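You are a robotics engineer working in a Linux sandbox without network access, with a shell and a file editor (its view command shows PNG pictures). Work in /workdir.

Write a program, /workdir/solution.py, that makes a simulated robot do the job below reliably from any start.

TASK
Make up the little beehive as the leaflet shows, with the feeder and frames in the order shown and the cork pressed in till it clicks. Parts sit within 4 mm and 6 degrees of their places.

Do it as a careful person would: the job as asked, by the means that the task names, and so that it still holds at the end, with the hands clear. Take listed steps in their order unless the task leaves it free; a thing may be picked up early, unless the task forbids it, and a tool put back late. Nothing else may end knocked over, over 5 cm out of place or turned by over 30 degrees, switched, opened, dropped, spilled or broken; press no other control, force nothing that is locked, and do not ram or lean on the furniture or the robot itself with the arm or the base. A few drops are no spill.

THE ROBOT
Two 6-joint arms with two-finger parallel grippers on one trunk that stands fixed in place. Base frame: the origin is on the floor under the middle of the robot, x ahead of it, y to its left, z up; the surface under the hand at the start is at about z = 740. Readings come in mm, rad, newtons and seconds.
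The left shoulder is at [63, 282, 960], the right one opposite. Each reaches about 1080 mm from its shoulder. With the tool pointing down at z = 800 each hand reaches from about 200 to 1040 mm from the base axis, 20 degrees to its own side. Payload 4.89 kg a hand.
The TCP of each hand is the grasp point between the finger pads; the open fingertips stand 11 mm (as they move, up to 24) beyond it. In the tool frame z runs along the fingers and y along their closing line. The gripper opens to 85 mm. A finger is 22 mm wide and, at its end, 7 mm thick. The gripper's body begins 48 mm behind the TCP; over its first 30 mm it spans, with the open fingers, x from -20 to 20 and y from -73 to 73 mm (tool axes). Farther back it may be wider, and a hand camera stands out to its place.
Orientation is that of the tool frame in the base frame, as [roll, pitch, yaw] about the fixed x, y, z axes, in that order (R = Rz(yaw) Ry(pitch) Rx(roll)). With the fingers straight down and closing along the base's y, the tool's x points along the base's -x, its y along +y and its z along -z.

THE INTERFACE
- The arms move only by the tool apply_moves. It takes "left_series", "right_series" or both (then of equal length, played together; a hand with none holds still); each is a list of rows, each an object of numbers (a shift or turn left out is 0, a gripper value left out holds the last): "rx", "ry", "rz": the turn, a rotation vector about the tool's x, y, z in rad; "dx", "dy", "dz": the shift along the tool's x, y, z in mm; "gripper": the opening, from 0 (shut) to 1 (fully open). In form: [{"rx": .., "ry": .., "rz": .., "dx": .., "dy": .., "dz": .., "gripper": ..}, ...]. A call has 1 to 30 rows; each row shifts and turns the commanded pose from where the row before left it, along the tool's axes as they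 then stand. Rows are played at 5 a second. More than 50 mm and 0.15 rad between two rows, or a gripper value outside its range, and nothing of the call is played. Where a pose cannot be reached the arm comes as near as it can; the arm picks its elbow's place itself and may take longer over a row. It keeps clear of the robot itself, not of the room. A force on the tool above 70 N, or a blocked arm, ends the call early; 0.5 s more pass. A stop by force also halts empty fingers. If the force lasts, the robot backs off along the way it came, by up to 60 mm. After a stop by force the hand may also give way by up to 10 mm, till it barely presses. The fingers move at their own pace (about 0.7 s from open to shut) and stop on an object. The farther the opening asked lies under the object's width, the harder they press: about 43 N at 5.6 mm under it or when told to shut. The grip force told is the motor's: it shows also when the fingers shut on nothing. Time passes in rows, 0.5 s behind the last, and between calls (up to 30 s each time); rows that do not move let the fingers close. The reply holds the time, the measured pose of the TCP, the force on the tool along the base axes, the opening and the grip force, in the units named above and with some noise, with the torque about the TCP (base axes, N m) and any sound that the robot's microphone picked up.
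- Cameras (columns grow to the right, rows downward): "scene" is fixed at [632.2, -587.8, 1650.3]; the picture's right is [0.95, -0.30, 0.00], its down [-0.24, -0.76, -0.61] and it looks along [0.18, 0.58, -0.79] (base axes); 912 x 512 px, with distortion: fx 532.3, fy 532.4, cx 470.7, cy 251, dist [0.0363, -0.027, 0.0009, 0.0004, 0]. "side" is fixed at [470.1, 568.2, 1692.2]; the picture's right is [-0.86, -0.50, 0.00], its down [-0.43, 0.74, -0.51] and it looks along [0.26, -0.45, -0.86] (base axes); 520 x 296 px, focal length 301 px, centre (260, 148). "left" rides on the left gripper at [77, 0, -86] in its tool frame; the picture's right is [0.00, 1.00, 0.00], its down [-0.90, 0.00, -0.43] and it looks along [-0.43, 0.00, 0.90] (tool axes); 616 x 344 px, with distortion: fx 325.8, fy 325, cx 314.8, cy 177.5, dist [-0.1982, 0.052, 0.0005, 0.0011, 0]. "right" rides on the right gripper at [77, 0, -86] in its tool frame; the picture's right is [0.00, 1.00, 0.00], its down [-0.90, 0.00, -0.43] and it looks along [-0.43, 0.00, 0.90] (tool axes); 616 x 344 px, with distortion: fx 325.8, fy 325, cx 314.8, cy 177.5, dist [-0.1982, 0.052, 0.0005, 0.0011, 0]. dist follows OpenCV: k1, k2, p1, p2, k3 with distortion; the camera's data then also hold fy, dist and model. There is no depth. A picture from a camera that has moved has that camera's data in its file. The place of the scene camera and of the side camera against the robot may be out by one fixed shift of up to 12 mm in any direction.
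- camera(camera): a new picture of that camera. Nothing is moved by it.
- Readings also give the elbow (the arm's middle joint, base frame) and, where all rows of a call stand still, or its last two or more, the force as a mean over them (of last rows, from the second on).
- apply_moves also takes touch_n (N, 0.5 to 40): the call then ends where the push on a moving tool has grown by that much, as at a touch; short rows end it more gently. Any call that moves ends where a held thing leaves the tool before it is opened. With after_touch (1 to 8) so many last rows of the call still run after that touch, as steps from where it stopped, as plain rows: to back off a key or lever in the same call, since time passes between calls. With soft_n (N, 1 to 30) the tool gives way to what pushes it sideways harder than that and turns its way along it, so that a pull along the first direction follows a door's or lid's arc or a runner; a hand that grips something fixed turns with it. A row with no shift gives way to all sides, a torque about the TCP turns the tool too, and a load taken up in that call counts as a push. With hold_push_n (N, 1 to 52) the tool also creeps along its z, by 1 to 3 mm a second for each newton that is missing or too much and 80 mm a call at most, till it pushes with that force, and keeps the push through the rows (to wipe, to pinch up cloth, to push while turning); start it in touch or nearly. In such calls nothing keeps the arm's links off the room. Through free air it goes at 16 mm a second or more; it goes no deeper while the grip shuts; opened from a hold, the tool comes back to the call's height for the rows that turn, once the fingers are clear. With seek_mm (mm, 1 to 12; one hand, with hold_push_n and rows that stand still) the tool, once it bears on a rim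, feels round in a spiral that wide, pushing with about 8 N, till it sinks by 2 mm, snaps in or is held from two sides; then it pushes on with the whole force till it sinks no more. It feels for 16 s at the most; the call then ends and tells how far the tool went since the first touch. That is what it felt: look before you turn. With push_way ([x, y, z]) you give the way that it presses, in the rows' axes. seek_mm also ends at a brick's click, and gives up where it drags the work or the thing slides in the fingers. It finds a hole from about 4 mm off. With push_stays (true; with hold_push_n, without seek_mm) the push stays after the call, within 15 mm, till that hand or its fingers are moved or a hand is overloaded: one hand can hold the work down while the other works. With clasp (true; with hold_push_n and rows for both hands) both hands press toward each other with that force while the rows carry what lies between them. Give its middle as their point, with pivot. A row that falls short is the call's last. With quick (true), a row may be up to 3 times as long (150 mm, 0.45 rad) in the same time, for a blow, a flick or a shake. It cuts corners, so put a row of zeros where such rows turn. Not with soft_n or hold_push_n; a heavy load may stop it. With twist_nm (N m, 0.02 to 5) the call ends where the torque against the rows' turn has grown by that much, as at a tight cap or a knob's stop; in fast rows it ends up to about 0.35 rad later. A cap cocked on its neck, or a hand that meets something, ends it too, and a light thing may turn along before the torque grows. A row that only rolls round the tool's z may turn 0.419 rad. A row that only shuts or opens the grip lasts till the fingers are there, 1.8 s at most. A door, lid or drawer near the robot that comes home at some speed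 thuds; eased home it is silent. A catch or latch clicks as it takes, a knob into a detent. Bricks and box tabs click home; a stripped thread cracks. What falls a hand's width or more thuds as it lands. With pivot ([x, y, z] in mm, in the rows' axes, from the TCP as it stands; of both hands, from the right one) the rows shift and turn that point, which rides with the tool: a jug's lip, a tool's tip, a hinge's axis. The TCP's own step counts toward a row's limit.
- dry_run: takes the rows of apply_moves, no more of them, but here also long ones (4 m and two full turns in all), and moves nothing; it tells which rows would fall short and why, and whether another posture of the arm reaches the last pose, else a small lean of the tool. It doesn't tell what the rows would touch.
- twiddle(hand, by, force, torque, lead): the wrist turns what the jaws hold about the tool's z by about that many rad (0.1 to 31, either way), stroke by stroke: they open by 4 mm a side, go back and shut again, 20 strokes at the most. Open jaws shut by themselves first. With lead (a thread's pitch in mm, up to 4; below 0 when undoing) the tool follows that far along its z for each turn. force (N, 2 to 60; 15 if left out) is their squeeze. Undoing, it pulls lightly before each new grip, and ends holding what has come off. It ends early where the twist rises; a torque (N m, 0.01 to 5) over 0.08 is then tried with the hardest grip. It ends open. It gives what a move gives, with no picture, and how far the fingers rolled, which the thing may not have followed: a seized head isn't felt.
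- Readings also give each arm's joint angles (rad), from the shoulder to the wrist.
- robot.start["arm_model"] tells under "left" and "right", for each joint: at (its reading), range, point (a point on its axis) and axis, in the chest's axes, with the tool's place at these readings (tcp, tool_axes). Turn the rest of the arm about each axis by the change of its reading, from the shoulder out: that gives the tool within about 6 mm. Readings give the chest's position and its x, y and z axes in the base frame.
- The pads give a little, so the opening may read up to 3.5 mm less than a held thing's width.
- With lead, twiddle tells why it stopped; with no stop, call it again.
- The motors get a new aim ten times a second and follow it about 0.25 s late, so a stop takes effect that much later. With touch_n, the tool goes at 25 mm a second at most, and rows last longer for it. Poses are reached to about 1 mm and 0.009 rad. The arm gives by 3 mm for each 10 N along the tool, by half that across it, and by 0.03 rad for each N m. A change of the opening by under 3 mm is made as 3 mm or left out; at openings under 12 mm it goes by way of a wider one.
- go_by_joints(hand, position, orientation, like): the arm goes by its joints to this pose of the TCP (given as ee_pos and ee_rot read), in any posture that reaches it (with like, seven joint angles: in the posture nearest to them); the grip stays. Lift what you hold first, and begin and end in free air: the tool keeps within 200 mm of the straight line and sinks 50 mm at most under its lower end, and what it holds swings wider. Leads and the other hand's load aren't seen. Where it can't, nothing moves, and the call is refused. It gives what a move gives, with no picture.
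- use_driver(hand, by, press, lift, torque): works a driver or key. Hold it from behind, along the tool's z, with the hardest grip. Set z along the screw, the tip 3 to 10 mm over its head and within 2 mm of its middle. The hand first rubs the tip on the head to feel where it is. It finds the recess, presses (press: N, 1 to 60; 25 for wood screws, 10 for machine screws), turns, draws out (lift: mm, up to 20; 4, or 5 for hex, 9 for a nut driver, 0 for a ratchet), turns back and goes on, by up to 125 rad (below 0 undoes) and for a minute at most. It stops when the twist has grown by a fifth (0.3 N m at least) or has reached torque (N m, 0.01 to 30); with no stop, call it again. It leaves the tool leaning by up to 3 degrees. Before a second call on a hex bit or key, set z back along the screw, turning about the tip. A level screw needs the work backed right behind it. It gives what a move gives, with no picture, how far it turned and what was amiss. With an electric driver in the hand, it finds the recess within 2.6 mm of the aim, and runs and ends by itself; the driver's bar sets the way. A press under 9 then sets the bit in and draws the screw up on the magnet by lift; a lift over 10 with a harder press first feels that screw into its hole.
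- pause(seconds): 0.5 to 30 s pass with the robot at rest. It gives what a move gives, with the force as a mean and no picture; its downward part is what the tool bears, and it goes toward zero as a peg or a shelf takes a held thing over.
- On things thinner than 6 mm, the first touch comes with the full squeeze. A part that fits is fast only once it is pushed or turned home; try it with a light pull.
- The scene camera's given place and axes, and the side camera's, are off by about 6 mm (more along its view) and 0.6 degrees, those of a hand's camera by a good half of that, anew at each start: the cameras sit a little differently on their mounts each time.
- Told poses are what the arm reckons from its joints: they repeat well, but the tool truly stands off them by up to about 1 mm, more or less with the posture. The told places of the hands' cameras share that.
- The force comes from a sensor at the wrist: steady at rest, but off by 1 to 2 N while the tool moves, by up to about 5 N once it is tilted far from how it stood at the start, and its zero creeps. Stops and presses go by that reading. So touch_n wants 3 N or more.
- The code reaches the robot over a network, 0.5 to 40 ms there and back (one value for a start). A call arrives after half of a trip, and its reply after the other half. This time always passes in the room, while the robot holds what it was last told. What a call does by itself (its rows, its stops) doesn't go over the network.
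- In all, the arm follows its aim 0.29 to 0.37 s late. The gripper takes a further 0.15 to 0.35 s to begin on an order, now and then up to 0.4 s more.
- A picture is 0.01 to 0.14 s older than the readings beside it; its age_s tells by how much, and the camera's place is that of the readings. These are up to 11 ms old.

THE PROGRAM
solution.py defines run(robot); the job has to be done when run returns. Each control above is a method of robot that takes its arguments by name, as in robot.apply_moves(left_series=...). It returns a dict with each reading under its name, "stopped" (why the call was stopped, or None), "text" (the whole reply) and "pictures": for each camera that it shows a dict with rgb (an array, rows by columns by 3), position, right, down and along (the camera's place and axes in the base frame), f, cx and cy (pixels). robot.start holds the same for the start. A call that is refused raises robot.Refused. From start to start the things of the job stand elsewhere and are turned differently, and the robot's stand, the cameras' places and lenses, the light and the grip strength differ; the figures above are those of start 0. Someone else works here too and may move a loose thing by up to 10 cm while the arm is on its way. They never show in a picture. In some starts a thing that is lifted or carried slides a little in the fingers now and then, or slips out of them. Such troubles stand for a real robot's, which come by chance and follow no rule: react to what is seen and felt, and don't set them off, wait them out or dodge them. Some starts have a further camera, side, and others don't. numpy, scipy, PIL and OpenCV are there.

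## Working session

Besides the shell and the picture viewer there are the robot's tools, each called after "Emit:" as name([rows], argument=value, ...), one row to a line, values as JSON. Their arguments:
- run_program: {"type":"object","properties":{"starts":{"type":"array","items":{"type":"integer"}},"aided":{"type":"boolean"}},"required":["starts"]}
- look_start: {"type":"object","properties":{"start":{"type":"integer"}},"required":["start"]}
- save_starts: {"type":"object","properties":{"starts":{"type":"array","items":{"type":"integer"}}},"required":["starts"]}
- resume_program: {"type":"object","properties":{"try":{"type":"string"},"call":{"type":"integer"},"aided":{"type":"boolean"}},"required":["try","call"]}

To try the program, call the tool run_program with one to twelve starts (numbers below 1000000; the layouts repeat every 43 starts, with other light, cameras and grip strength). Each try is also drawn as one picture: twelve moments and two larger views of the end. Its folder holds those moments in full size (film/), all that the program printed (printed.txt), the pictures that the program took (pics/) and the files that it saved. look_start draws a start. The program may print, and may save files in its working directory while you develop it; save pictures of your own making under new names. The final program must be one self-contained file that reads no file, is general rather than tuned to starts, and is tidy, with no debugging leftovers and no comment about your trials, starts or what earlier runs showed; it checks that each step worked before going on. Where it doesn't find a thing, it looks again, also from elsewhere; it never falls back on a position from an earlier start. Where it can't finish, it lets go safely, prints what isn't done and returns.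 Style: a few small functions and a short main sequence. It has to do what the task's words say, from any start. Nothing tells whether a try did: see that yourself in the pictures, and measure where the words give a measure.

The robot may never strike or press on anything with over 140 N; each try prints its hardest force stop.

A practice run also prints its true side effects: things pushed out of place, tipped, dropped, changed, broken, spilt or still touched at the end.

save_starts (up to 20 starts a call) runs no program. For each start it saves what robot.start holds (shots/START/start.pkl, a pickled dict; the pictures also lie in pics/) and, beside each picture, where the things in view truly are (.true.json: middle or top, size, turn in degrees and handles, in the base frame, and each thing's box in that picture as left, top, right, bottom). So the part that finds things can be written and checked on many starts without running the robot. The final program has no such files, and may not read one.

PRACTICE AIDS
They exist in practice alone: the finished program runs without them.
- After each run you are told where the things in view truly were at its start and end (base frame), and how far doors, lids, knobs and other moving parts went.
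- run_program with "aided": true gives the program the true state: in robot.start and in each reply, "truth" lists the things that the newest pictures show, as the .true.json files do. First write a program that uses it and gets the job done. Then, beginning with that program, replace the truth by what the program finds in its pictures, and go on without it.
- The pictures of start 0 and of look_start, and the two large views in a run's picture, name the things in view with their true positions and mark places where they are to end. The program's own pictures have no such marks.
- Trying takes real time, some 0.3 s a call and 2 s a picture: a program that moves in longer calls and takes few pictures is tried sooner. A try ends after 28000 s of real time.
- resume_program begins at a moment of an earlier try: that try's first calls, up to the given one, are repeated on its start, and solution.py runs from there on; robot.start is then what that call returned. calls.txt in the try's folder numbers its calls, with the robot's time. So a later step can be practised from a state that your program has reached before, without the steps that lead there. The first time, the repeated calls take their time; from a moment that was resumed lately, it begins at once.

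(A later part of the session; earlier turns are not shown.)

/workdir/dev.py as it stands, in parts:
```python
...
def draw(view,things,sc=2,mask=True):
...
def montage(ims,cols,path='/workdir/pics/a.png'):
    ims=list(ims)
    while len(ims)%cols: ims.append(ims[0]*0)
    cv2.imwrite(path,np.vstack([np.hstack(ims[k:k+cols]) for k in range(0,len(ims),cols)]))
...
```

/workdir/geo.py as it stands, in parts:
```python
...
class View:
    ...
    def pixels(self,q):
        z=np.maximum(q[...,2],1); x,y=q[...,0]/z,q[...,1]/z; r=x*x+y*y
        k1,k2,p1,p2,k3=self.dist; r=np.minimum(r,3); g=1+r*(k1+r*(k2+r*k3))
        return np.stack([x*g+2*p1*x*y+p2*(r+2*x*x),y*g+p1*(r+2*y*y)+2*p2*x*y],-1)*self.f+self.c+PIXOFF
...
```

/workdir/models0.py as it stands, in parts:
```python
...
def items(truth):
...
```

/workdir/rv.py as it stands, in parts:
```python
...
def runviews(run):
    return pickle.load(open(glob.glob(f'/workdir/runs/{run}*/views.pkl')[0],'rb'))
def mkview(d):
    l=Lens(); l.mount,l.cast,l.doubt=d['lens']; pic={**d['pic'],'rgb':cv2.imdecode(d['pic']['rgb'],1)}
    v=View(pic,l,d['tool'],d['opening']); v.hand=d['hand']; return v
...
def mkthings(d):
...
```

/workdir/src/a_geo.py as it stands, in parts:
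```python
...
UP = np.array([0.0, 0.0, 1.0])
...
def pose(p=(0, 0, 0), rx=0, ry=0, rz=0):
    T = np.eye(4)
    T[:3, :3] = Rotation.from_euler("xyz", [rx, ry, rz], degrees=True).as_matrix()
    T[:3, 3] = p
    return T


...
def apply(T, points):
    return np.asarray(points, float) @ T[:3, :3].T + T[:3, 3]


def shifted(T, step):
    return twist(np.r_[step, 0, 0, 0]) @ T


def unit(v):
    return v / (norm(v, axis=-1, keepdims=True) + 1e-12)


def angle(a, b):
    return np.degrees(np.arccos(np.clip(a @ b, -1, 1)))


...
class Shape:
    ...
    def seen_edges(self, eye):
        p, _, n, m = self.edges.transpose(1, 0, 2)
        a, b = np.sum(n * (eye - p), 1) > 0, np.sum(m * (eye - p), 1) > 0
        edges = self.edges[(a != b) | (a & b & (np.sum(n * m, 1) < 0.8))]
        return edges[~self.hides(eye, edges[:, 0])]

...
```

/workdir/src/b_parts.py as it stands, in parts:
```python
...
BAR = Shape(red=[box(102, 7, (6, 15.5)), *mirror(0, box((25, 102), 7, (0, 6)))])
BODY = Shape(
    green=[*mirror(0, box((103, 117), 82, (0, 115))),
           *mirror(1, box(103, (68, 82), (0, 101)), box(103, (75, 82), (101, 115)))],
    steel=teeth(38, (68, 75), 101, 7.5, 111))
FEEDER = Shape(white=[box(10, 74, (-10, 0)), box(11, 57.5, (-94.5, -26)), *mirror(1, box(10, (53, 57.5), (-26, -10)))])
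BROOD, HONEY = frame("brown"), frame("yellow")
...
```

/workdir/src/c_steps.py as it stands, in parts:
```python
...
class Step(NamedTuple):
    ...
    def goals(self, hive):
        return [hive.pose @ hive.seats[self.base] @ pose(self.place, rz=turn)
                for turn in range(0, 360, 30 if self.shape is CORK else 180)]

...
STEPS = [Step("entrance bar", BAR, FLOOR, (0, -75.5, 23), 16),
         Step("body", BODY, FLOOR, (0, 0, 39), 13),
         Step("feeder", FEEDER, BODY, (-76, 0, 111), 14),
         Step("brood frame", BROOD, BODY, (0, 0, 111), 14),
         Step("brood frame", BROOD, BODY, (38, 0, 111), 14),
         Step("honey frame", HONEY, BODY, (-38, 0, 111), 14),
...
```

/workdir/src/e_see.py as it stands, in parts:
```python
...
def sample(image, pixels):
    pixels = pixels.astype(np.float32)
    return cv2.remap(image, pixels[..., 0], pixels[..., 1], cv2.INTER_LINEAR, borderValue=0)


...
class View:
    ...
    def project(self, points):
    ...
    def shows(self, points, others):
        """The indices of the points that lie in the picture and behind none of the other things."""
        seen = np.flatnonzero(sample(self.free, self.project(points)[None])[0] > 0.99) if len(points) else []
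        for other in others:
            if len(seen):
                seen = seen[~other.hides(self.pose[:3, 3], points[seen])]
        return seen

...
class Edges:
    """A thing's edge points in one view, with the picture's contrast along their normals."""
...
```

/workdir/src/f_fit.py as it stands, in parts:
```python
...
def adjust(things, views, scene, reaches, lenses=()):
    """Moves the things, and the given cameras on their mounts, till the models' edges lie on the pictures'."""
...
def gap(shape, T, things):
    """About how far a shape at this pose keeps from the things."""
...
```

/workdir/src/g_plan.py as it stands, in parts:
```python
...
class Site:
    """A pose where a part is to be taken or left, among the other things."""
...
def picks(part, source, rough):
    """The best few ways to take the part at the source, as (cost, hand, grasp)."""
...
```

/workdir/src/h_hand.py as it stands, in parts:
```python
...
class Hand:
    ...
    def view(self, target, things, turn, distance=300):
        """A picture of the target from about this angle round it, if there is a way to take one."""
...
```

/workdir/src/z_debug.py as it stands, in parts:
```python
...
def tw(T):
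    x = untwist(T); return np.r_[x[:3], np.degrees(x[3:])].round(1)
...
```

```bash
cd /workdir; for s in 18 3 14; do tail -1 runs/012_start$s/log.txt; done; grep -v " spot " runs/012_start18/log.txt | sed -n '24,110p' | cut -c1-170
```

```text
[903 1697s 3128r] END
[359 702s 1150r] END
[788 1455s 2576r] END
[65 146s 266r]  down [-0.1 -0.1 -1.7  0.1 -0.2  0. ]
[66 146s 267r]  load [21] 0.74 d [-0.4 -0.2  0.5 -0.1 -0.3  0.1] err[ 0.8 -0.5 -3. ] y0.4 t0.2/0 w 14.0
[66 146s 267r]  refind hive [21] 0.7 moved 0.4 err[ 0.6  0.9 -0.1] y-0.4 t0.0/0
[72 158s 287r]  refind hive [22, 23] 0.82 moved 0.9 err[-0.   0.7 -0.1] y-0.5 t0.0/0
[72 158s 287r] VERIFY entrance bar True 0.86 [-1.1 -0.2 -0.   0.  -0.  -0. ] err[ 0.7  0.  -1.1] y0.4 t0.0/0
[72 158s 287r] ADDED entrance bar [  1.1 -75.3  23.    0.    0.  180. ]
[72 158s 287r] PICK body left final cost 0.3 lean 0 hold [ -0.   75.  107.4   0.  180.    0. ] rise 24
[75 165s 297r]  refind body [24] 0.8 moved 4.7 err[ 0.4  1.  -0.9] y-0.1 t0.5/0
[77 167s 301r]  refind body [25] 0.76 moved 0.2 err[ 0.3  1.  -0.9] y-0.2 t0.5/0
[81 173s 311r]  load [26] 0.72 d [ 0.4  0.1 -0.9  0.   0.4  0. ] err[ 0.1  0.2 -0.5] y-0.2 t0.6/0 w 14.0
[83 182s 332r]  post True [ 469. -220. 1090.]
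[85 182s 334r]  load [27, 28] 0.62 d [-0.7  0.3 -0.3 -0.2 -0.4 -0.2] err[ 0.   0.9 -0.5] y-0.3 t0.7/0 w 14.0
[85 182s 334r]  refind hive [27, 28] 0.75 moved 0.8 err[-0.3  1.  -0.1] y-0.6 t0.0/0
[88 187s 346r]  load [29, 30] 0.61 d [ 0.1 -0.   0.3  0.1  0.   0.1] err[-0.3  0.8 -0.5] y0.2 t0.2/1 w 14.0
[88 187s 346r]  refind hive [29, 30] 0.42 moved 0.9 err[-0.4  1.5 -0. ] y-0.4 t0.0/0
[92 194s 361r]   stop left row 10 : touch  [492.0, -1.8, 886.0] [-0.2, -0.7, -2.1] 14.0
[92 194s 361r]  down [-0.1 -0.9  0.6 -0.5 -0.1 -0. ]
[94 194s 362r]  load [31, 32] 0.62 d [ 0.1  0.2  0.1  0.1 -0.  -0.2] err[0.6 0.9 0.2] y-0.3 t0.6/0 w 14.0
[94 194s 362r]  refind hive [31, 32] 0.44 moved 0.4 err[-0.4  1.8 -0.1] y-0.4 t0.0/0
[102 218s 402r] STUCK the hive was not where it had been score 0.33 in ['advance', 'finish', 'verify', 'refind']
[103 223s 408r] SURVEY
[120 248s 454r] surveyed [('hive', 'err[-0.3  0.8 -0.1] y-0.4 t0.0/0'), ('holder', 'err[0.1 0.5 0.5] y-0.2 t0.0/0')] [array([ 3.6,  0.1, -5.8, -0.1, -0.1, -0.1]), array([
[125 266s 476r] STUCK the hive was not where it had been score 0.28 in ['advance', 'finish', 'verify', 'refind']
[126 271s 484r] SURVEY
[143 297s 534r] surveyed [('hive', 'err[-0.4  1.2 -0. ] y-0.4 t0.0/0'), ('holder', 'err[-0.   0.8  0.5] y-0.3 t0.0/0')] [array([ 3.6,  0.1, -5.8, -0.1, -0.1, -0.1]), arra
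[148 315s 555r] STUCK the hive was not where it had been score 0.32 in ['advance', 'finish', 'verify', 'refind']
[149 320s 561r] SURVEY
[166 346s 604r] surveyed [('hive', 'err[-0.3  0.9 -0.1] y-0.4 t0.0/0'), ('holder', 'err[-0.3  0.7  0.5] y-0.3 t0.0/0')] [array([ 3.6,  0.1, -5.8, -0.1, -0.1, -0.1]), arra
[171 364s 628r]  refind hive [63, 64] 0.36 moved 1.8 err[ 0.6  1.5 -0.1] y-0.2 t0.0/0
[171 364s 629r] VERIFY body True 0.78 [-0.1  0.9  0.  -0.  -0.  -0.2] err[ 0.4  0.7 -0.6] y-0.3 t0.0/0
[171 364s 629r] ADDED body [  0.1  -0.9  39.    0.   -0.  179.8]
[171 364s 629r] PICK feeder left final cost 3.1 lean 0 hold [   0.    14.    13.2 -127.3 -127.3   -0. ] rise 112
[174 370s 637r]  refind feeder [65] 0.81 moved 0.4 err[-0.5  1.2  0.5] y-0.3 t0.0/0
[176 373s 641r]  refind feeder [66] 0.88 moved 6.7 err[-0.1  1.8  5.7] y-0.3 t1.2/0
[183 386s 661r]  load [67] 0.76 d [-0.2  1.2  3.3 -0.   0.7  0. ] err[-0.1  2.   1.6] y-0.3 t0.7/0 w 20.0
[186 395s 678r]  load [68] 0.79 d [ 0.8 -0.5 -1.6  1.1 -3.   0. ] err[-1.6 -0.4  4.3] y-0.4 t3.2/1 w 20.0
[186 395s 678r]  refind hive [68] 0.47 moved 0.5 err[ 0.4  1.1 -0.1] y-0.1 t0.0/0
[188 401s 689r]  load [69] 0.79 d [ 0.1 -0.1 -0.5 -0.1  0.6  0. ] err[-1.1  0.2  3.9] y-0.3 t0.4/3 w 20.0
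[188 401s 689r]  refind hive [69] 0.38 moved 0.6 err[ 0.9  0.9 -0. ] y-0.2 t0.0/0
[192 407s 702r]   stop left row 7 : touch  [587.6, -69.9, 912.8] [-0.6, 0.4, -0.9] 20.0
[192 407s 702r]  down [ 0.2  0.7  8.9 -0.3  0.1  0.3]
[193 407s 702r]  load [70] 0.81 d [-0.7 -0.   1.1 -0.2  1.4  0.1] err[0.1 0.1 2.9] y-0.1 t1.0/2 w 20.0
[193 407s 702r]  refind hive [70] 0.34 moved 0.2 err[ 0.8  0.8 -0. ] y-0.2 t0.1/0
[195 409s 706r]  load [71] 0.78 d [ 0.7  0.2 -0.6  0.2 -1.6 -0.1] err[-0.6  0.4  3.7] y0.5 t1.2/1 w 20.0
[195 409s 706r]  refind hive [71] 0.37 moved 0.3 err[ 0.8  1.  -0.1] y-0.3 t0.1/0
[199 415s 719r]   stop left row 7 : touch  [588.0, -69.4, 912.8] [-0.7, -0.1, -0.1] 20.0
[199 415s 719r]  down [-0.1  0.2  8.3  0.   0.1 -0.1]
[200 415s 719r]  load [72] 0.82 d [-0.5 -0.   0.2  0.2  0.6  0. ] err[-0.8  0.   3.4] y0.5 t0.6/2 w 20.0
[200 415s 719r]  refind hive [72] 0.37 moved 0.1 err[ 0.8  0.9 -0.1] y-0.2 t0.1/0
[202 418s 725r]  load [73] 0.78 d [ 0.9  0.1 -0.5  0.1 -1.2 -0. ] err[-1.2  0.1  4.1] y0.5 t1.1/2 w 20.0
[202 418s 726r]  refind hive [73] 0.36 moved 0.2 err[ 0.9  0.9 -0.1] y-0.3 t0.1/0
[206 424s 739r]   stop left row 7 : touch  [585.4, -69.7, 913.2] [0.2, 0.4, 0.2] 20.0
[206 424s 739r]  down [-0.   0.1  9.2 -0.4 -0.2 -0.2]
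[207 424s 740r]  load [74] 0.84 d [-1.   0.1  0.6  0.2  1.5  0.1] err[0.1 0.3 2.6] y0.4 t1.1/2 w 20.0
[207 424s 740r]  refind hive [74] 0.35 moved 1.4 err[ 0.2  0.6 -0.1] y-0.5 t0.1/0
[209 426s 746r]  load [75] 0.78 d [ 1.  -0.2 -0.4 -0.3 -1.4 -0.1] err[-0.8 -0.3  4. ] y0.4 t1.1/2 w 20.0
[209 426s 746r]  refind hive [75] 0.35 moved 0.3 err[ 0.2  0.7 -0.1] y-0.5 t0.1/0
[213 432s 758r]   stop left row 7 : touch  [587.9, -70.8, 912.7] [-0.3, 0.3, -0.2] 20.0
[213 432s 758r]  down [ 1.   0.   8.5 -0.5 -0.1  0. ]
[214 432s 758r]  load [76] 0.81 d [-0.6 -0.6 -0.4 -0.8 -0.1 -0.1] err[-0.9 -0.2  4.3] y0.5 t1.1/2 w 20.0
[214 432s 759r]  refind hive [76] 0.36 moved 0.6 err[ 0.5  0.5 -0.1] y-0.4 t0.1/0
[216 435s 764r]  load [77] 0.78 d [ 0.4  0.4  0.1  0.2 -0.6  0.1] err[-1.8 -0.9  4.7] y0.4 t0.3/3 w 20.0
[216 435s 764r]  refind hive [77] 0.4 moved 0.4 err[ 0.4  0.3 -0.1] y-0.3 t0.1/0
[219 439s 774r]   stop left row 6 : touch  [584.3, -70.2, 913.5] [3.5, -0.4, -0.5] 20.0
[219 439s 774r]  down [-0.5  0.4  9.5 -0.2  0.  -0.1]
[220 439s 774r]  load [78] 0.84 d [-0.6  0.1  0.2  0.1  1.5 -0. ] err[-0.7  0.2  3.3] y0.4 t1.2/2 w 20.0
[220 439s 775r]  refind hive [78] 0.34 moved 1.7 err[-0.7  0.1 -0.1] y0.5 t0.1/0
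[222 442s 781r]  load [79] 0.78 d [ 1.  -0.2 -0.5 -0.2 -1.6 -0.1] err[-1.5 -0.1  4.2] y0.4 t1.4/1 w 20.0
[222 442s 781r]  refind hive [79] 0.34 moved 1.1 err[-0.2  0.1 -0.1] y0.2 t0.1/0
[226 448s 793r]   stop left row 7 : touch  [583.2, -72.4, 913.5] [0.1, 0.7, -0.7] 20.0
[226 448s 793r]  down [-0.2 -0.3  9.7  0.1  0.   0.2]
[227 448s 794r]  load [80] 0.82 d [-0.6 -0.1  0.5  0.   0.4  0.2] err[-0.3  0.3  3.6] y0.1 t0.4/2 w 20.0
[227 448s 794r]  refind hive [80] 0.37 moved 0.3 err[-0.3 -0.  -0.1] y0.2 t0.1/0
[229 450s 801r]  load [81] 0.77 d [ 1.2  0.1 -0.4 -0.3 -1.3 -0. ] err[-0.6 -0.5  3.8] y0.3 t1.7/1 w 20.0
[229 450s 802r]  refind hive [81] 0.35 moved 0.4 err[-0.1  0.1 -0.1] y0.2 t0.0/0
[233 456s 814r]   stop left row 6 : touch  [582.7, -70.1, 915.7] [1.0, -0.1, -0.8] 20.0
[233 456s 814r]  down [ 0.3 -0.2 11.9 -0.2 -0.1  0.3]
[234 456s 814r]  load [82] 0.77 d [-0.2 -0.1  0.3  0.  -0.5 -0.1] err[-1.  -0.7  4.2] y0.5 t0.7/2 w 20.0
[234 456s 815r]  refind hive [82] 0.35 moved 0.3 err[ 0.8 -0.2 -0.1] y0.2 t0.0/0
[235 459s 820r] STUCK the feeder did not go in score 0.35 in ['run', 'do_step', 'advance', 'seat']
[238 469s 839r]  load [83] 0.79 d [-0.1  0.2  0.7 -0.1 -0.1  0. ] err[ 0.8 -0.9  3.3] y0.3 t0.3/3 w 20.0
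[243 482s 858r]   stop left row 4 : touch  [513.9, 265.7, 855.4] [0.3, -0.1, 0.0] 20.0
[243 482s 858r]  down [ 0.2 -0.5  6.  -0.3  0.2  0.3]
[246 491s 868r] SURVEY
[263 516s 908r] surveyed [('hive', 'err[ 0.2  0.5 -0.1] y0.1 t0.0/0'), ('holder', 'err[0.  0.7 0.5] y-0.3 t0.0/0')] [array([ 3.6,  0.1, -5.8, -0.1, -0.1, -0.1]), array([ 
[264 522s 916r] PICK feeder left final cost 2.2 lean 0 hold [  -0.   -14.    13.2 -127.3  127.3    0. ] rise 24
[267 528s 923r]  refind feeder [92] 0.84 moved 0.6 err[-0.7  0.6  0. ] y-0.5 t0.0/0
```

```bash
cd /workdir; python rv.py 012_start18 1.3 2 63a 66a 68a 70a
```

```text
(no output)
```

View /workdir/pics/a.png

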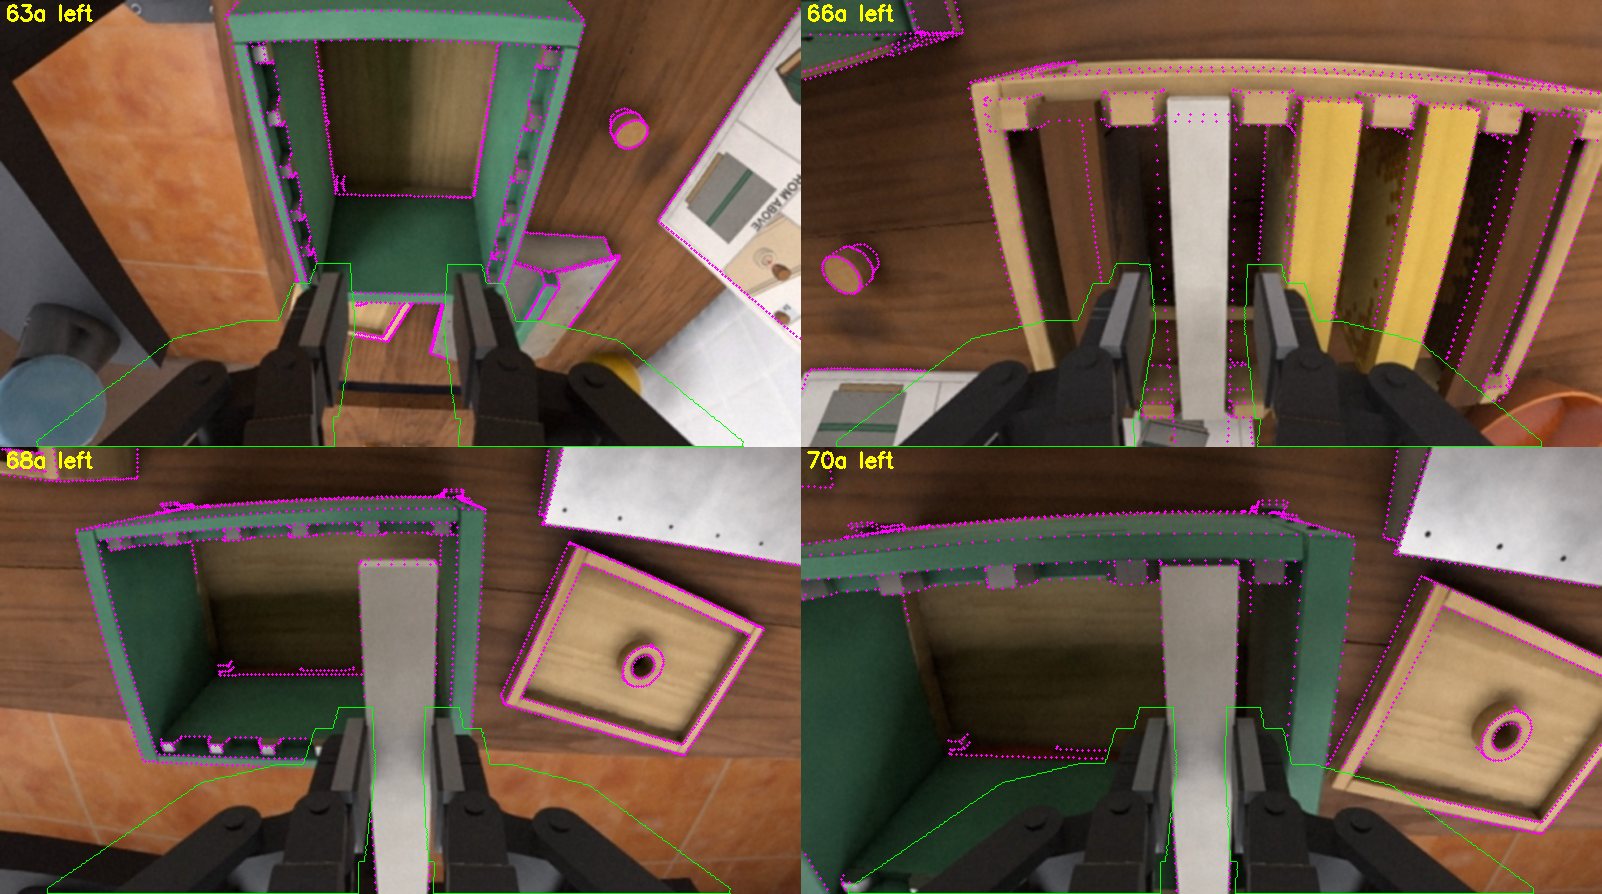

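```bash
cd /workdir; grep -E "STUCK|PICK|VERIFY|spot leaflet|down|post" runs/012_start3/log.txt | cut -c1-170 | head -30; echo; grep -E -B2 "STUCK" runs/012_start14/log.txt | cut -c1-150 | head -24; grep -E "PICK|VERIFY" runs/012_start14/log.txt | cut -c1-150; grep -B4 "in the way" runs/012_start18/log.txt | cut -c1-150 | head -12
```

```text
[22 40s 80r]  spot leaflet 0 None
[34 91s 159r] STUCK not found: leaflet score 0.83 in ['run', 'run', 'do_step', 'survey']
[52 124s 212r]  spot leaflet 0 None
[52 124s 212r] STUCK not found: leaflet score 0 in ['run', 'run', 'do_step', 'survey']
[70 161s 270r]  spot leaflet 0.62 err[ 1.5 -1.1 -1. ] y0.4 t0.0/0
[70 161s 271r] PICK entrance bar right final cost 2.0 lean 0 hold [-40.    0.   26.9   0.  180.    0. ] rise 24
[90 202s 341r]  down [-0.2  0.1  0.3 -0.2  0.1  0.1]
[98 219s 371r] VERIFY entrance bar True 0.84 [ 0.3  0.2  0.   0.  -0.   0.1] err[-0.4  0.6 -1. ] y-0.2 t0.0/0
[98 219s 372r] PICK body right final cost 0.3 lean 0 hold [ -0.   75.  107.4   0.  180.    0. ] rise 24
[110 243s 418r]  post True [ 517.   67. 1089.]
[119 254s 450r]  down [-0.4 -0.3  0.1 -0.2  0.1  0.2]
[121 254s 452r] STUCK the hive was not where it had been score 0.23 in ['advance', 'seat', 'watch', 'refind']
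[123 262s 468r] STUCK there was no way to set the body down score 0.23 in ['do_step', 'recover', 'set_aside', 'carry']
[148 310s 549r] VERIFY body True 0.79 [ 0.4  0.2  0.  -0.   0.   0. ] err[ 0.1 -0.1 -0.5] y-0.2 t0.0/0
[148 310s 549r] PICK feeder right final cost 2.3 lean 0 hold [   0.    14.    13.2 -127.3 -127.3   -0. ] rise 24
[168 346s 602r]  down [-0.1 -0.6  8.4 -0.3 -0.1  0. ]
[175 355s 618r]  down [-0.4 -0.1  6.4  0.1 -0.2  0.1]
[182 362s 633r]  down [ 0.4 -0.3 15.7 -0.1  0.1 -0.1]
[189 372s 654r]  down [-0.7  0.4  3.7  0.2 -0.1 -0.2]
[196 385s 670r] VERIFY feeder True 0.77 [-0.4  0.2  1.7  0.   0.5 -0. ] err[ 0.2 -0.6  0.3] y-0.2 t0.5/0
[196 385s 672r] STUCK there was no way to take the brood frame score 0.77 in ['run', 'run', 'do_step', 'advance']
[214 417s 722r] STUCK there was no way to take the brood frame score 0.82 in ['run', 'run', 'do_step', 'advance']
[232 451s 772r] STUCK there was no way to take the brood frame score 0.54 in ['run', 'run', 'do_step', 'advance']
[250 487s 822r] STUCK there was no way to take the brood frame score 0.85 in ['run', 'run', 'do_step', 'advance']
[268 520s 873r] STUCK there was no way to take the brood frame score 0.82 in ['run', 'run', 'do_step', 'advance']
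[286 554s 927r] STUCK there was no way to take the brood frame score 0.54 in ['run', 'run', 'do_step', 'advance']
[304 591s 981r] STUCK there was no way to take the brood frame score 0.85 in ['run', 'run', 'do_step', 'advance']
[322 624s 1029r] STUCK there was no way to take the brood frame score 0.82 in ['run', 'run', 'do_step', 'advance']
[340 658s 1083r] STUCK there was no way to take the brood frame score 0.54 in ['run', 'run', 'do_step', 'advance']
[358 694s 1141r] STUCK there was no way to take the brood frame score 0.85 in ['run', 'run', 'do_step', 'advance']

[164 344s 610r]  refind hive [52] 0.55 moved 0.3 err[-0.1  0.4  0.1] y-0.3 t0.0/0
[165 345s 615r]   stop left row 4 : touch  [661.1, -207.7, 918.1] [-0.1, 0.5, -0.2] 20.0
[165 345s 615r] STUCK something was in the way score 0.55 in ['seat', 'touch_down', 'settle', 'creep']
--
[216 442s 765r]  refind hive [68] 0.56 moved 0.4 err[0.3 0.7 0.1] y-0.4 t0.0/0
[217 444s 767r]   stop right row 3 : touch  [663.7, -207.2, 916.9] [0.1, -0.1, -0.7] 20.0
[217 444s 767r] STUCK something was in the way score 0.56 in ['seat', 'touch_down', 'settle', 'creep']
--
[286 580s 997r]  refind hive [90] 0.54 moved 0.4 err[1.7 0.4 0.1] y-0.1 t0.0/0
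[287 581s 1000r]   stop right row 3 : touch  [660.4, -207.6, 923.5] [0.5, -0.2, -0.9] 20.0
[287 581s 1000r] STUCK something was in the way score 0.54 in ['seat', 'touch_down', 'settle', 'creep']
--
[371 720s 1270r]  load [117] 0.82 d [ 0.4 -0.4 -0.5  0.1 -0.5  0. ] err[-4.  -2.   0.9] y-0.3 t0.4/3 w 20.0
[371 720s 1270r]  refind hive [117] 0.48 moved 0.4 err[ 1.  -0.   0.3] y0.1 t0.0/0
[372 722s 1277r] STUCK the feeder did not go in score 0.48 in ['run', 'do_step', 'advance', 'seat']
--
[463 869s 1587r]  load [144] 0.75 d [ 0.  -0.3  0.4 -0.7 -0.3  0.2] err[-3.  -2.6  1. ] y-0.3 t0.8/3 w 20.0
[463 869s 1588r]  refind hive [144] 0.57 moved 0.6 err[1.2 0.5 0.2] y-0.1 t0.1/0
[464 872s 1593r] STUCK the feeder did not go in score 0.57 in ['run', 'do_step', 'advance', 'seat']
--
[555 1016s 1875r]  load [171] 0.82 d [-0.7 -0.1 -0.6 -0.5 -0.4 -0. ] err[-2.1  1.   1.6] y-0.4 t0.7/2 w 20.0
[555 1016s 1875r]  refind hive [171] 0.5 moved 0.7 err[-0.6  0.5  0.3] y-0.1 t0.0/0
[556 1019s 1879r] STUCK the feeder did not go in score 0.5 in ['run', 'do_step', 'advance', 'seat']
--
[35 98s 168r] PICK entrance bar right final cost 2.1 lean 0 hold [ 40.    0.   26.9 180.    0.    0. ] rise 24
[76 171s 300r] VERIFY entrance bar True 0.84 [-0.2  0.2  0.   0.   0.   0.1] err[ 0.1 -0.6 -1. ] y0.0 t0.0/0
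[77 176s 307r] PICK body left final cost 0.4 lean 0 hold [ -0.   75.  107.4   0.  180.    0. ] rise 24
[109 237s 422r] VERIFY body False 0.76 [ 1.9  1.8  0.   0.  -0.   0.8] err[ 0.1 -0.5 -0.5] y-0.4 t0.0/0
[111 245s 432r] PICK body right final cost 0.3 lean 0 hold [ -0.   75.  107.4   0.  180.    0. ] rise 32
[143 302s 538r] VERIFY body True 0.75 [-0.8  0.6  0.   0.   0.  -0.1] err[-0.6  0.1 -0.5] y-0.3 t0.0/0
[144 308s 545r] PICK feeder left final cost 3.7 lean 10 hold [  0.   18.2  14.8 122.  122.  -10.7] rise 112
[193 403s 701r] PICK feeder right final cost 2.3 lean 0 hold [  -0.   -14.    13.2 -127.3  127.3    0. ] rise 24
[246 504s 864r] PICK feeder right final cost 2.3 lean 0 hold [   0.    14.    13.2 -127.3 -127.3   -0. ] rise 24
[273 556s 953r] VERIFY feeder False 0.77 [-0.7  0.9  2.7 -0.1  0.8  0.1] err[-1.6 -0.9  1.3] y-0.1 t0.8/0
[273 556s 953r] PICK feeder right final cost 5.5 lean 10 hold [  0.   18.2  14.8 122.  122.  -10.7] rise 112
[313 638s 1099r] PICK feeder right final cost 2.5 lean 10 hold [   0.     9.8   14.8 -122.  -122.   -10.7] rise 24
[400 781s 1383r] PICK feeder right final cost 2.5 lean 10 hold [  -0.   -18.2   14.8 -122.   122.    10.7] rise 24
[492 930s 1702r] PICK feeder right final cost 2.5 lean 10 hold [  -0.    -9.8   14.8  122.  -122.    10.7] rise 24
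[585 1084s 1979r] PICK feeder left final cost 3.0 lean 10 hold [  -0.   -18.2   14.8 -122.   122.    10.7] rise 24
[623 1148s 2105r] VERIFY feeder True 0.81 [ 0.8 -1.   2.5  0.2 -0.7  0.2] err[-0.  -1.4  1.3] y-0.2 t0.7/0
[377 719s 1306r]  refind hive [124] 0.44 moved 0.2 err[-0.4  0.2  0. ] y-0.2 t0.1/0
[379 722s 1312r]  load [125] 0.73 d [ 0.4  0.2 -0.3  0.1 -1.1 -0. ] err[-4.4 -2.5  6.3] y0.7 t1.4/5 w 20.0
[379 722s 1313r]  refind hive [125] 0.43 moved 0.2 err[-0.4  0.3  0. ] y-0.2 t0.1/0
[380 724s 1318r]   stop right row 3 : touch  [578.9, -72.4, 915.6] [1.0, -0.3, -0.2] 20.0
[380 724s 1318r] STUCK something was in the way score 0.43 in ['seat', 'touch_down', 'settle', 'creep']
```

```bash
cd /workdir; cat > t12.py <<'E'
from rv import *
C={BAR:((0,0,8),'bar'),FEEDER:((0,0,-47.5),'feeder'),BODY:((0,0,57.5),'body')}
POW=[0]
_init=Edges.__init__
def init(self,view,thing,others,reach):
    _init(self,view,thing,others,reach)
    if self.count and POW[0]:
        edges = thing.shape.seen_edges(apply(inv(thing.pose), view.pose[:3, 3]))
        edges = edges[view.shows(apply(thing.pose, edges[:, 0]), others)]
        points = apply(thing.pose, edges[:, 0]); pixels = view.project(points)
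        along = unit(view.project(apply(thing.pose, edges[:, 0] + edges[:, 1])) - pixels); normal = along[:, ::-1] * (1, -1)
        steps = np.arange(-reach - 1, reach + 1.1, 0.5); line = pixels[:, None] + normal[:, None] * steps[:, None]
        shades = sum(sample(view.image, line + k * along[:, None]) for k in (-1.5, 0, 1.5)) / 3
        lin=np.maximum(np.exp(shades)-25,1)**POW[0]
        self.lin=norm(lin[:,4:]-lin[:,:-4],axis=2)
_peaks=Edges.peaks
def peaks(self):
    o,c=_peaks(self)
    if POW[0]:
        for _ in range(3):
            w=self.lin**2*np.exp(-.5*((self.steps-o[:,None])/1.2)**2)+1e-9
            o=(w*self.steps).sum(1)/w.sum(1)
    return o,c
Edges.__init__=init; Edges.peaks=peaks
for run in('012_start18','012_start3','012_start14'):
    D=runviews(run); R={}
    for d in D:
        th=mkthings(d); L=[t for t in th if t.hold is not None]
        if not L or L[0].shape not in C or norm((L[0].pose@L[0].hold-d['tool'])[:3,3])>1: continue
        p=L[0]; c,n=C[p.shape]; t=[t for t in d['truth'] if n in t['name']]
        if not t or len(R.get(n,[]))>24: continue
        t=t[0]; v=mkview(d); row=[]
        for POW[0] in(0,1,2.2):
            q=copy(p); 
            for _ in range(2): adjust([q],[v],th[:0],(8,5,3))
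            row.append([*((apply(q.pose,c)-t['centre'])@d['tool'][:3,:3]),angle(q.pose[:3,2],UP)-t['tilt']])
        R.setdefault(n,[]).append(row)
    for n,r in R.items():
        r=np.array(r); print(run,n,len(r),*[f'p{k} {r[:,i].mean(0).round(1)}±{r[:,i].std(0).round(1)}' for i,k in enumerate((0,1,2.2))])
E
python t12.py
```

```text
012_start18 bar 8 p0 [0.1 0.7 2.6 0.4]±[0.4 0.4 1.4 0.6] p1 [-0.   0.7  1.8  0.9]±[0.6 0.4 1.9 1.5] p2.2 [-0.2  0.5  2.   1. ]±[0.6 0.4 1.9 1.9]
012_start18 body 4 p0 [-0.4 -0.2  0.5  0.2]±[0.6 0.3 0.4 0.5] p1 [ 0.6  0.1 -0.2  0.2]±[0.2 0.3 0.3 0.4] p2.2 [ 0.4  0.2 -0.2  0.2]±[0.3 0.3 0.3 0.5]
012_start18 feeder 25 p0 [-0.2  0.2 -3.5 -0.8]±[0.6 0.5 0.8 1. ] p1 [-0.1  0.1 -1.8 -0.6]±[0.7 0.5 0.7 0.7] p2.2 [-0.8  0.1 -0.6 -0.2]±[1.4 0.5 1.5 1. ]
012_start3 bar 4 p0 [ 0.6 -0.1  0.3  0.6]±[0.3 0.2 1.1 0.9] p1 [0.5 0.1 0.8 0.9]±[0.4 0.1 1.6 1.1] p2.2 [0.4 0.1 2.  0.9]±[0.5 0.2 1.3 0.8]
012_start3 body 4 p0 [ 0.9 -0.2  0.1 -0. ]±[0.4 0.2 0.2 0.4] p1 [ 1.1 -0.  -0.1 -0.1]±[0.4 0.2 0.2 0.3] p2.2 [ 1.1  0.1 -0.1 -0.1]±[0.3 0.1 0.1 0.3]
012_start3 feeder 10 p0 [ 0.4 -1.4 -3.  -0.6]±[2.  0.7 2.5 1.3] p1 [-0.2 -1.4 -2.3  0. ]±[2.2 0.8 2.8 1.7] p2.2 [-1.  -1.5 -1.8  0.5]±[2.6 0.8 3.2 1.7]
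012_start14 bar 8 p0 [-0.6  0.5  1.   1.4]±[0.3 0.6 3.6 2.4] p1 [-0.6  0.6  1.3  1.2]±[0.3 0.6 3.1 2.2] p2.2 [-0.6  0.7  2.1  1.2]±[0.4 0.6 3.  2.3]
012_start14 body 8 p0 [0.1 0.5 0.6 0.3]±[0.2 0.3 0.3 0.1] p1 [0.2 0.7 0.3 0.3]±[0.3 0.4 0.3 0.1] p2.2 [0.2 0.8 0.2 0.4]±[0.3 0.5 0.3 0.1]
012_start14 feeder 25 p0 [ 1.1 -0.3 -1.9 -0.5]±[1.1 0.7 0.9 1.4] p1 [ 0.9 -0.2 -0.9 -0.4]±[1.8 0.7 1.2 1.4] p2.2 [ 0.4 -0.2 -0.  -0.4]±[1.4 0.7 1.1 1.5]
```

```bash
cd /workdir; cat > t13.py <<'E'
from rv import *
D=runviews('012_start3'); d=D[-1]; th=mkthings(d); hive=th[0]
print([(n,tw(U)) for n,U in d['built']])
step=STEPS[3]
for p in th:
    if p.shape is BROOD:
        o=[t for t in th if t is not p]; s=Site(p.shape,p.pose,o); print(tw(p.pose),s.rise,len(picks(p,s,False)))
        for T in step.goals(hive):
            g=Site(p.shape,T,o); print(tw(T),g.rise,[round(gap(p.shape,shifted(T,r*UP),o),1) for r in range(0,140,8)])
v=[mkview(d) for d in D[:8]]
montage([draw(x,[],.8,False) for x in v[:8]],4)
E
python t13.py
```

```text
[('entrance bar', array([  0.25, -75.26,  23.  ,   0.  ,  -0.  ,   0.14])), ('body', array([ 0.37,  0.22, 39.01, -0.  ,  0.  ,  0.03])), ('feeder', array([-76.  ,   0.39, 151.68,   0.02,   0.51,   0.03]))]
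[757.22  68.26 849.02  -0.02   0.01  97.28] None 0
[ 581.59 -158.39  890.17    0.02   -0.03   95.71] 112 [np.float64(-0.0), np.float64(1.0), np.float64(2.0), np.float64(8.0), np.float64(8.0), np.float64(8.0), np.float64(8.0), np.float64(8.0), np.float64(8.0), np.float64(8.0), np.float64(8.0), np.float64(8.0), np.float64(8.0), np.float64(8.0), np.float64(15.0), np.float64(20.0), np.float64(28.0), np.float64(30.0)]
[ 581.59 -158.39  890.17    0.03    0.02  -84.29] 112 [np.float64(-0.0), np.float64(1.0), np.float64(2.0), np.float64(8.0), np.float64(8.0), np.float64(8.0), np.float64(8.0), np.float64(8.0), np.float64(8.0), np.float64(8.0), np.float64(8.0), np.float64(8.0), np.float64(8.0), np.float64(8.0), np.float64(15.0), np.float64(20.0), np.float64(28.0), np.float64(30.0)]
[757.18  68.25 849.03  -0.02  -0.01  97.26] None 0
[ 581.59 -158.39  890.17    0.02   -0.03   95.71] 112 [np.float64(-0.0), np.float64(1.0), np.float64(2.0), np.float64(8.0), np.float64(8.0), np.float64(8.0), np.float64(8.0), np.float64(8.0), np.float64(8.0), np.float64(8.0), np.float64(8.0), np.float64(8.0), np.float64(8.0), np.float64(8.0), np.float64(15.0), np.float64(20.0), np.float64(28.0), np.float64(30.0)]
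[ 581.59 -158.39  890.17    0.03    0.02  -84.29] 112 [np.float64(-0.0), np.float64(1.0), np.float64(2.0), np.float64(8.0), np.float64(8.0), np.float64(8.0), np.float64(8.0), np.float64(8.0), np.float64(8.0), np.float64(8.0), np.float64(8.0), np.float64(8.0), np.float64(8.0), np.float64(8.0), np.float64(15.0), np.float64(20.0), np.float64(28.0), np.float64(30.0)]
```

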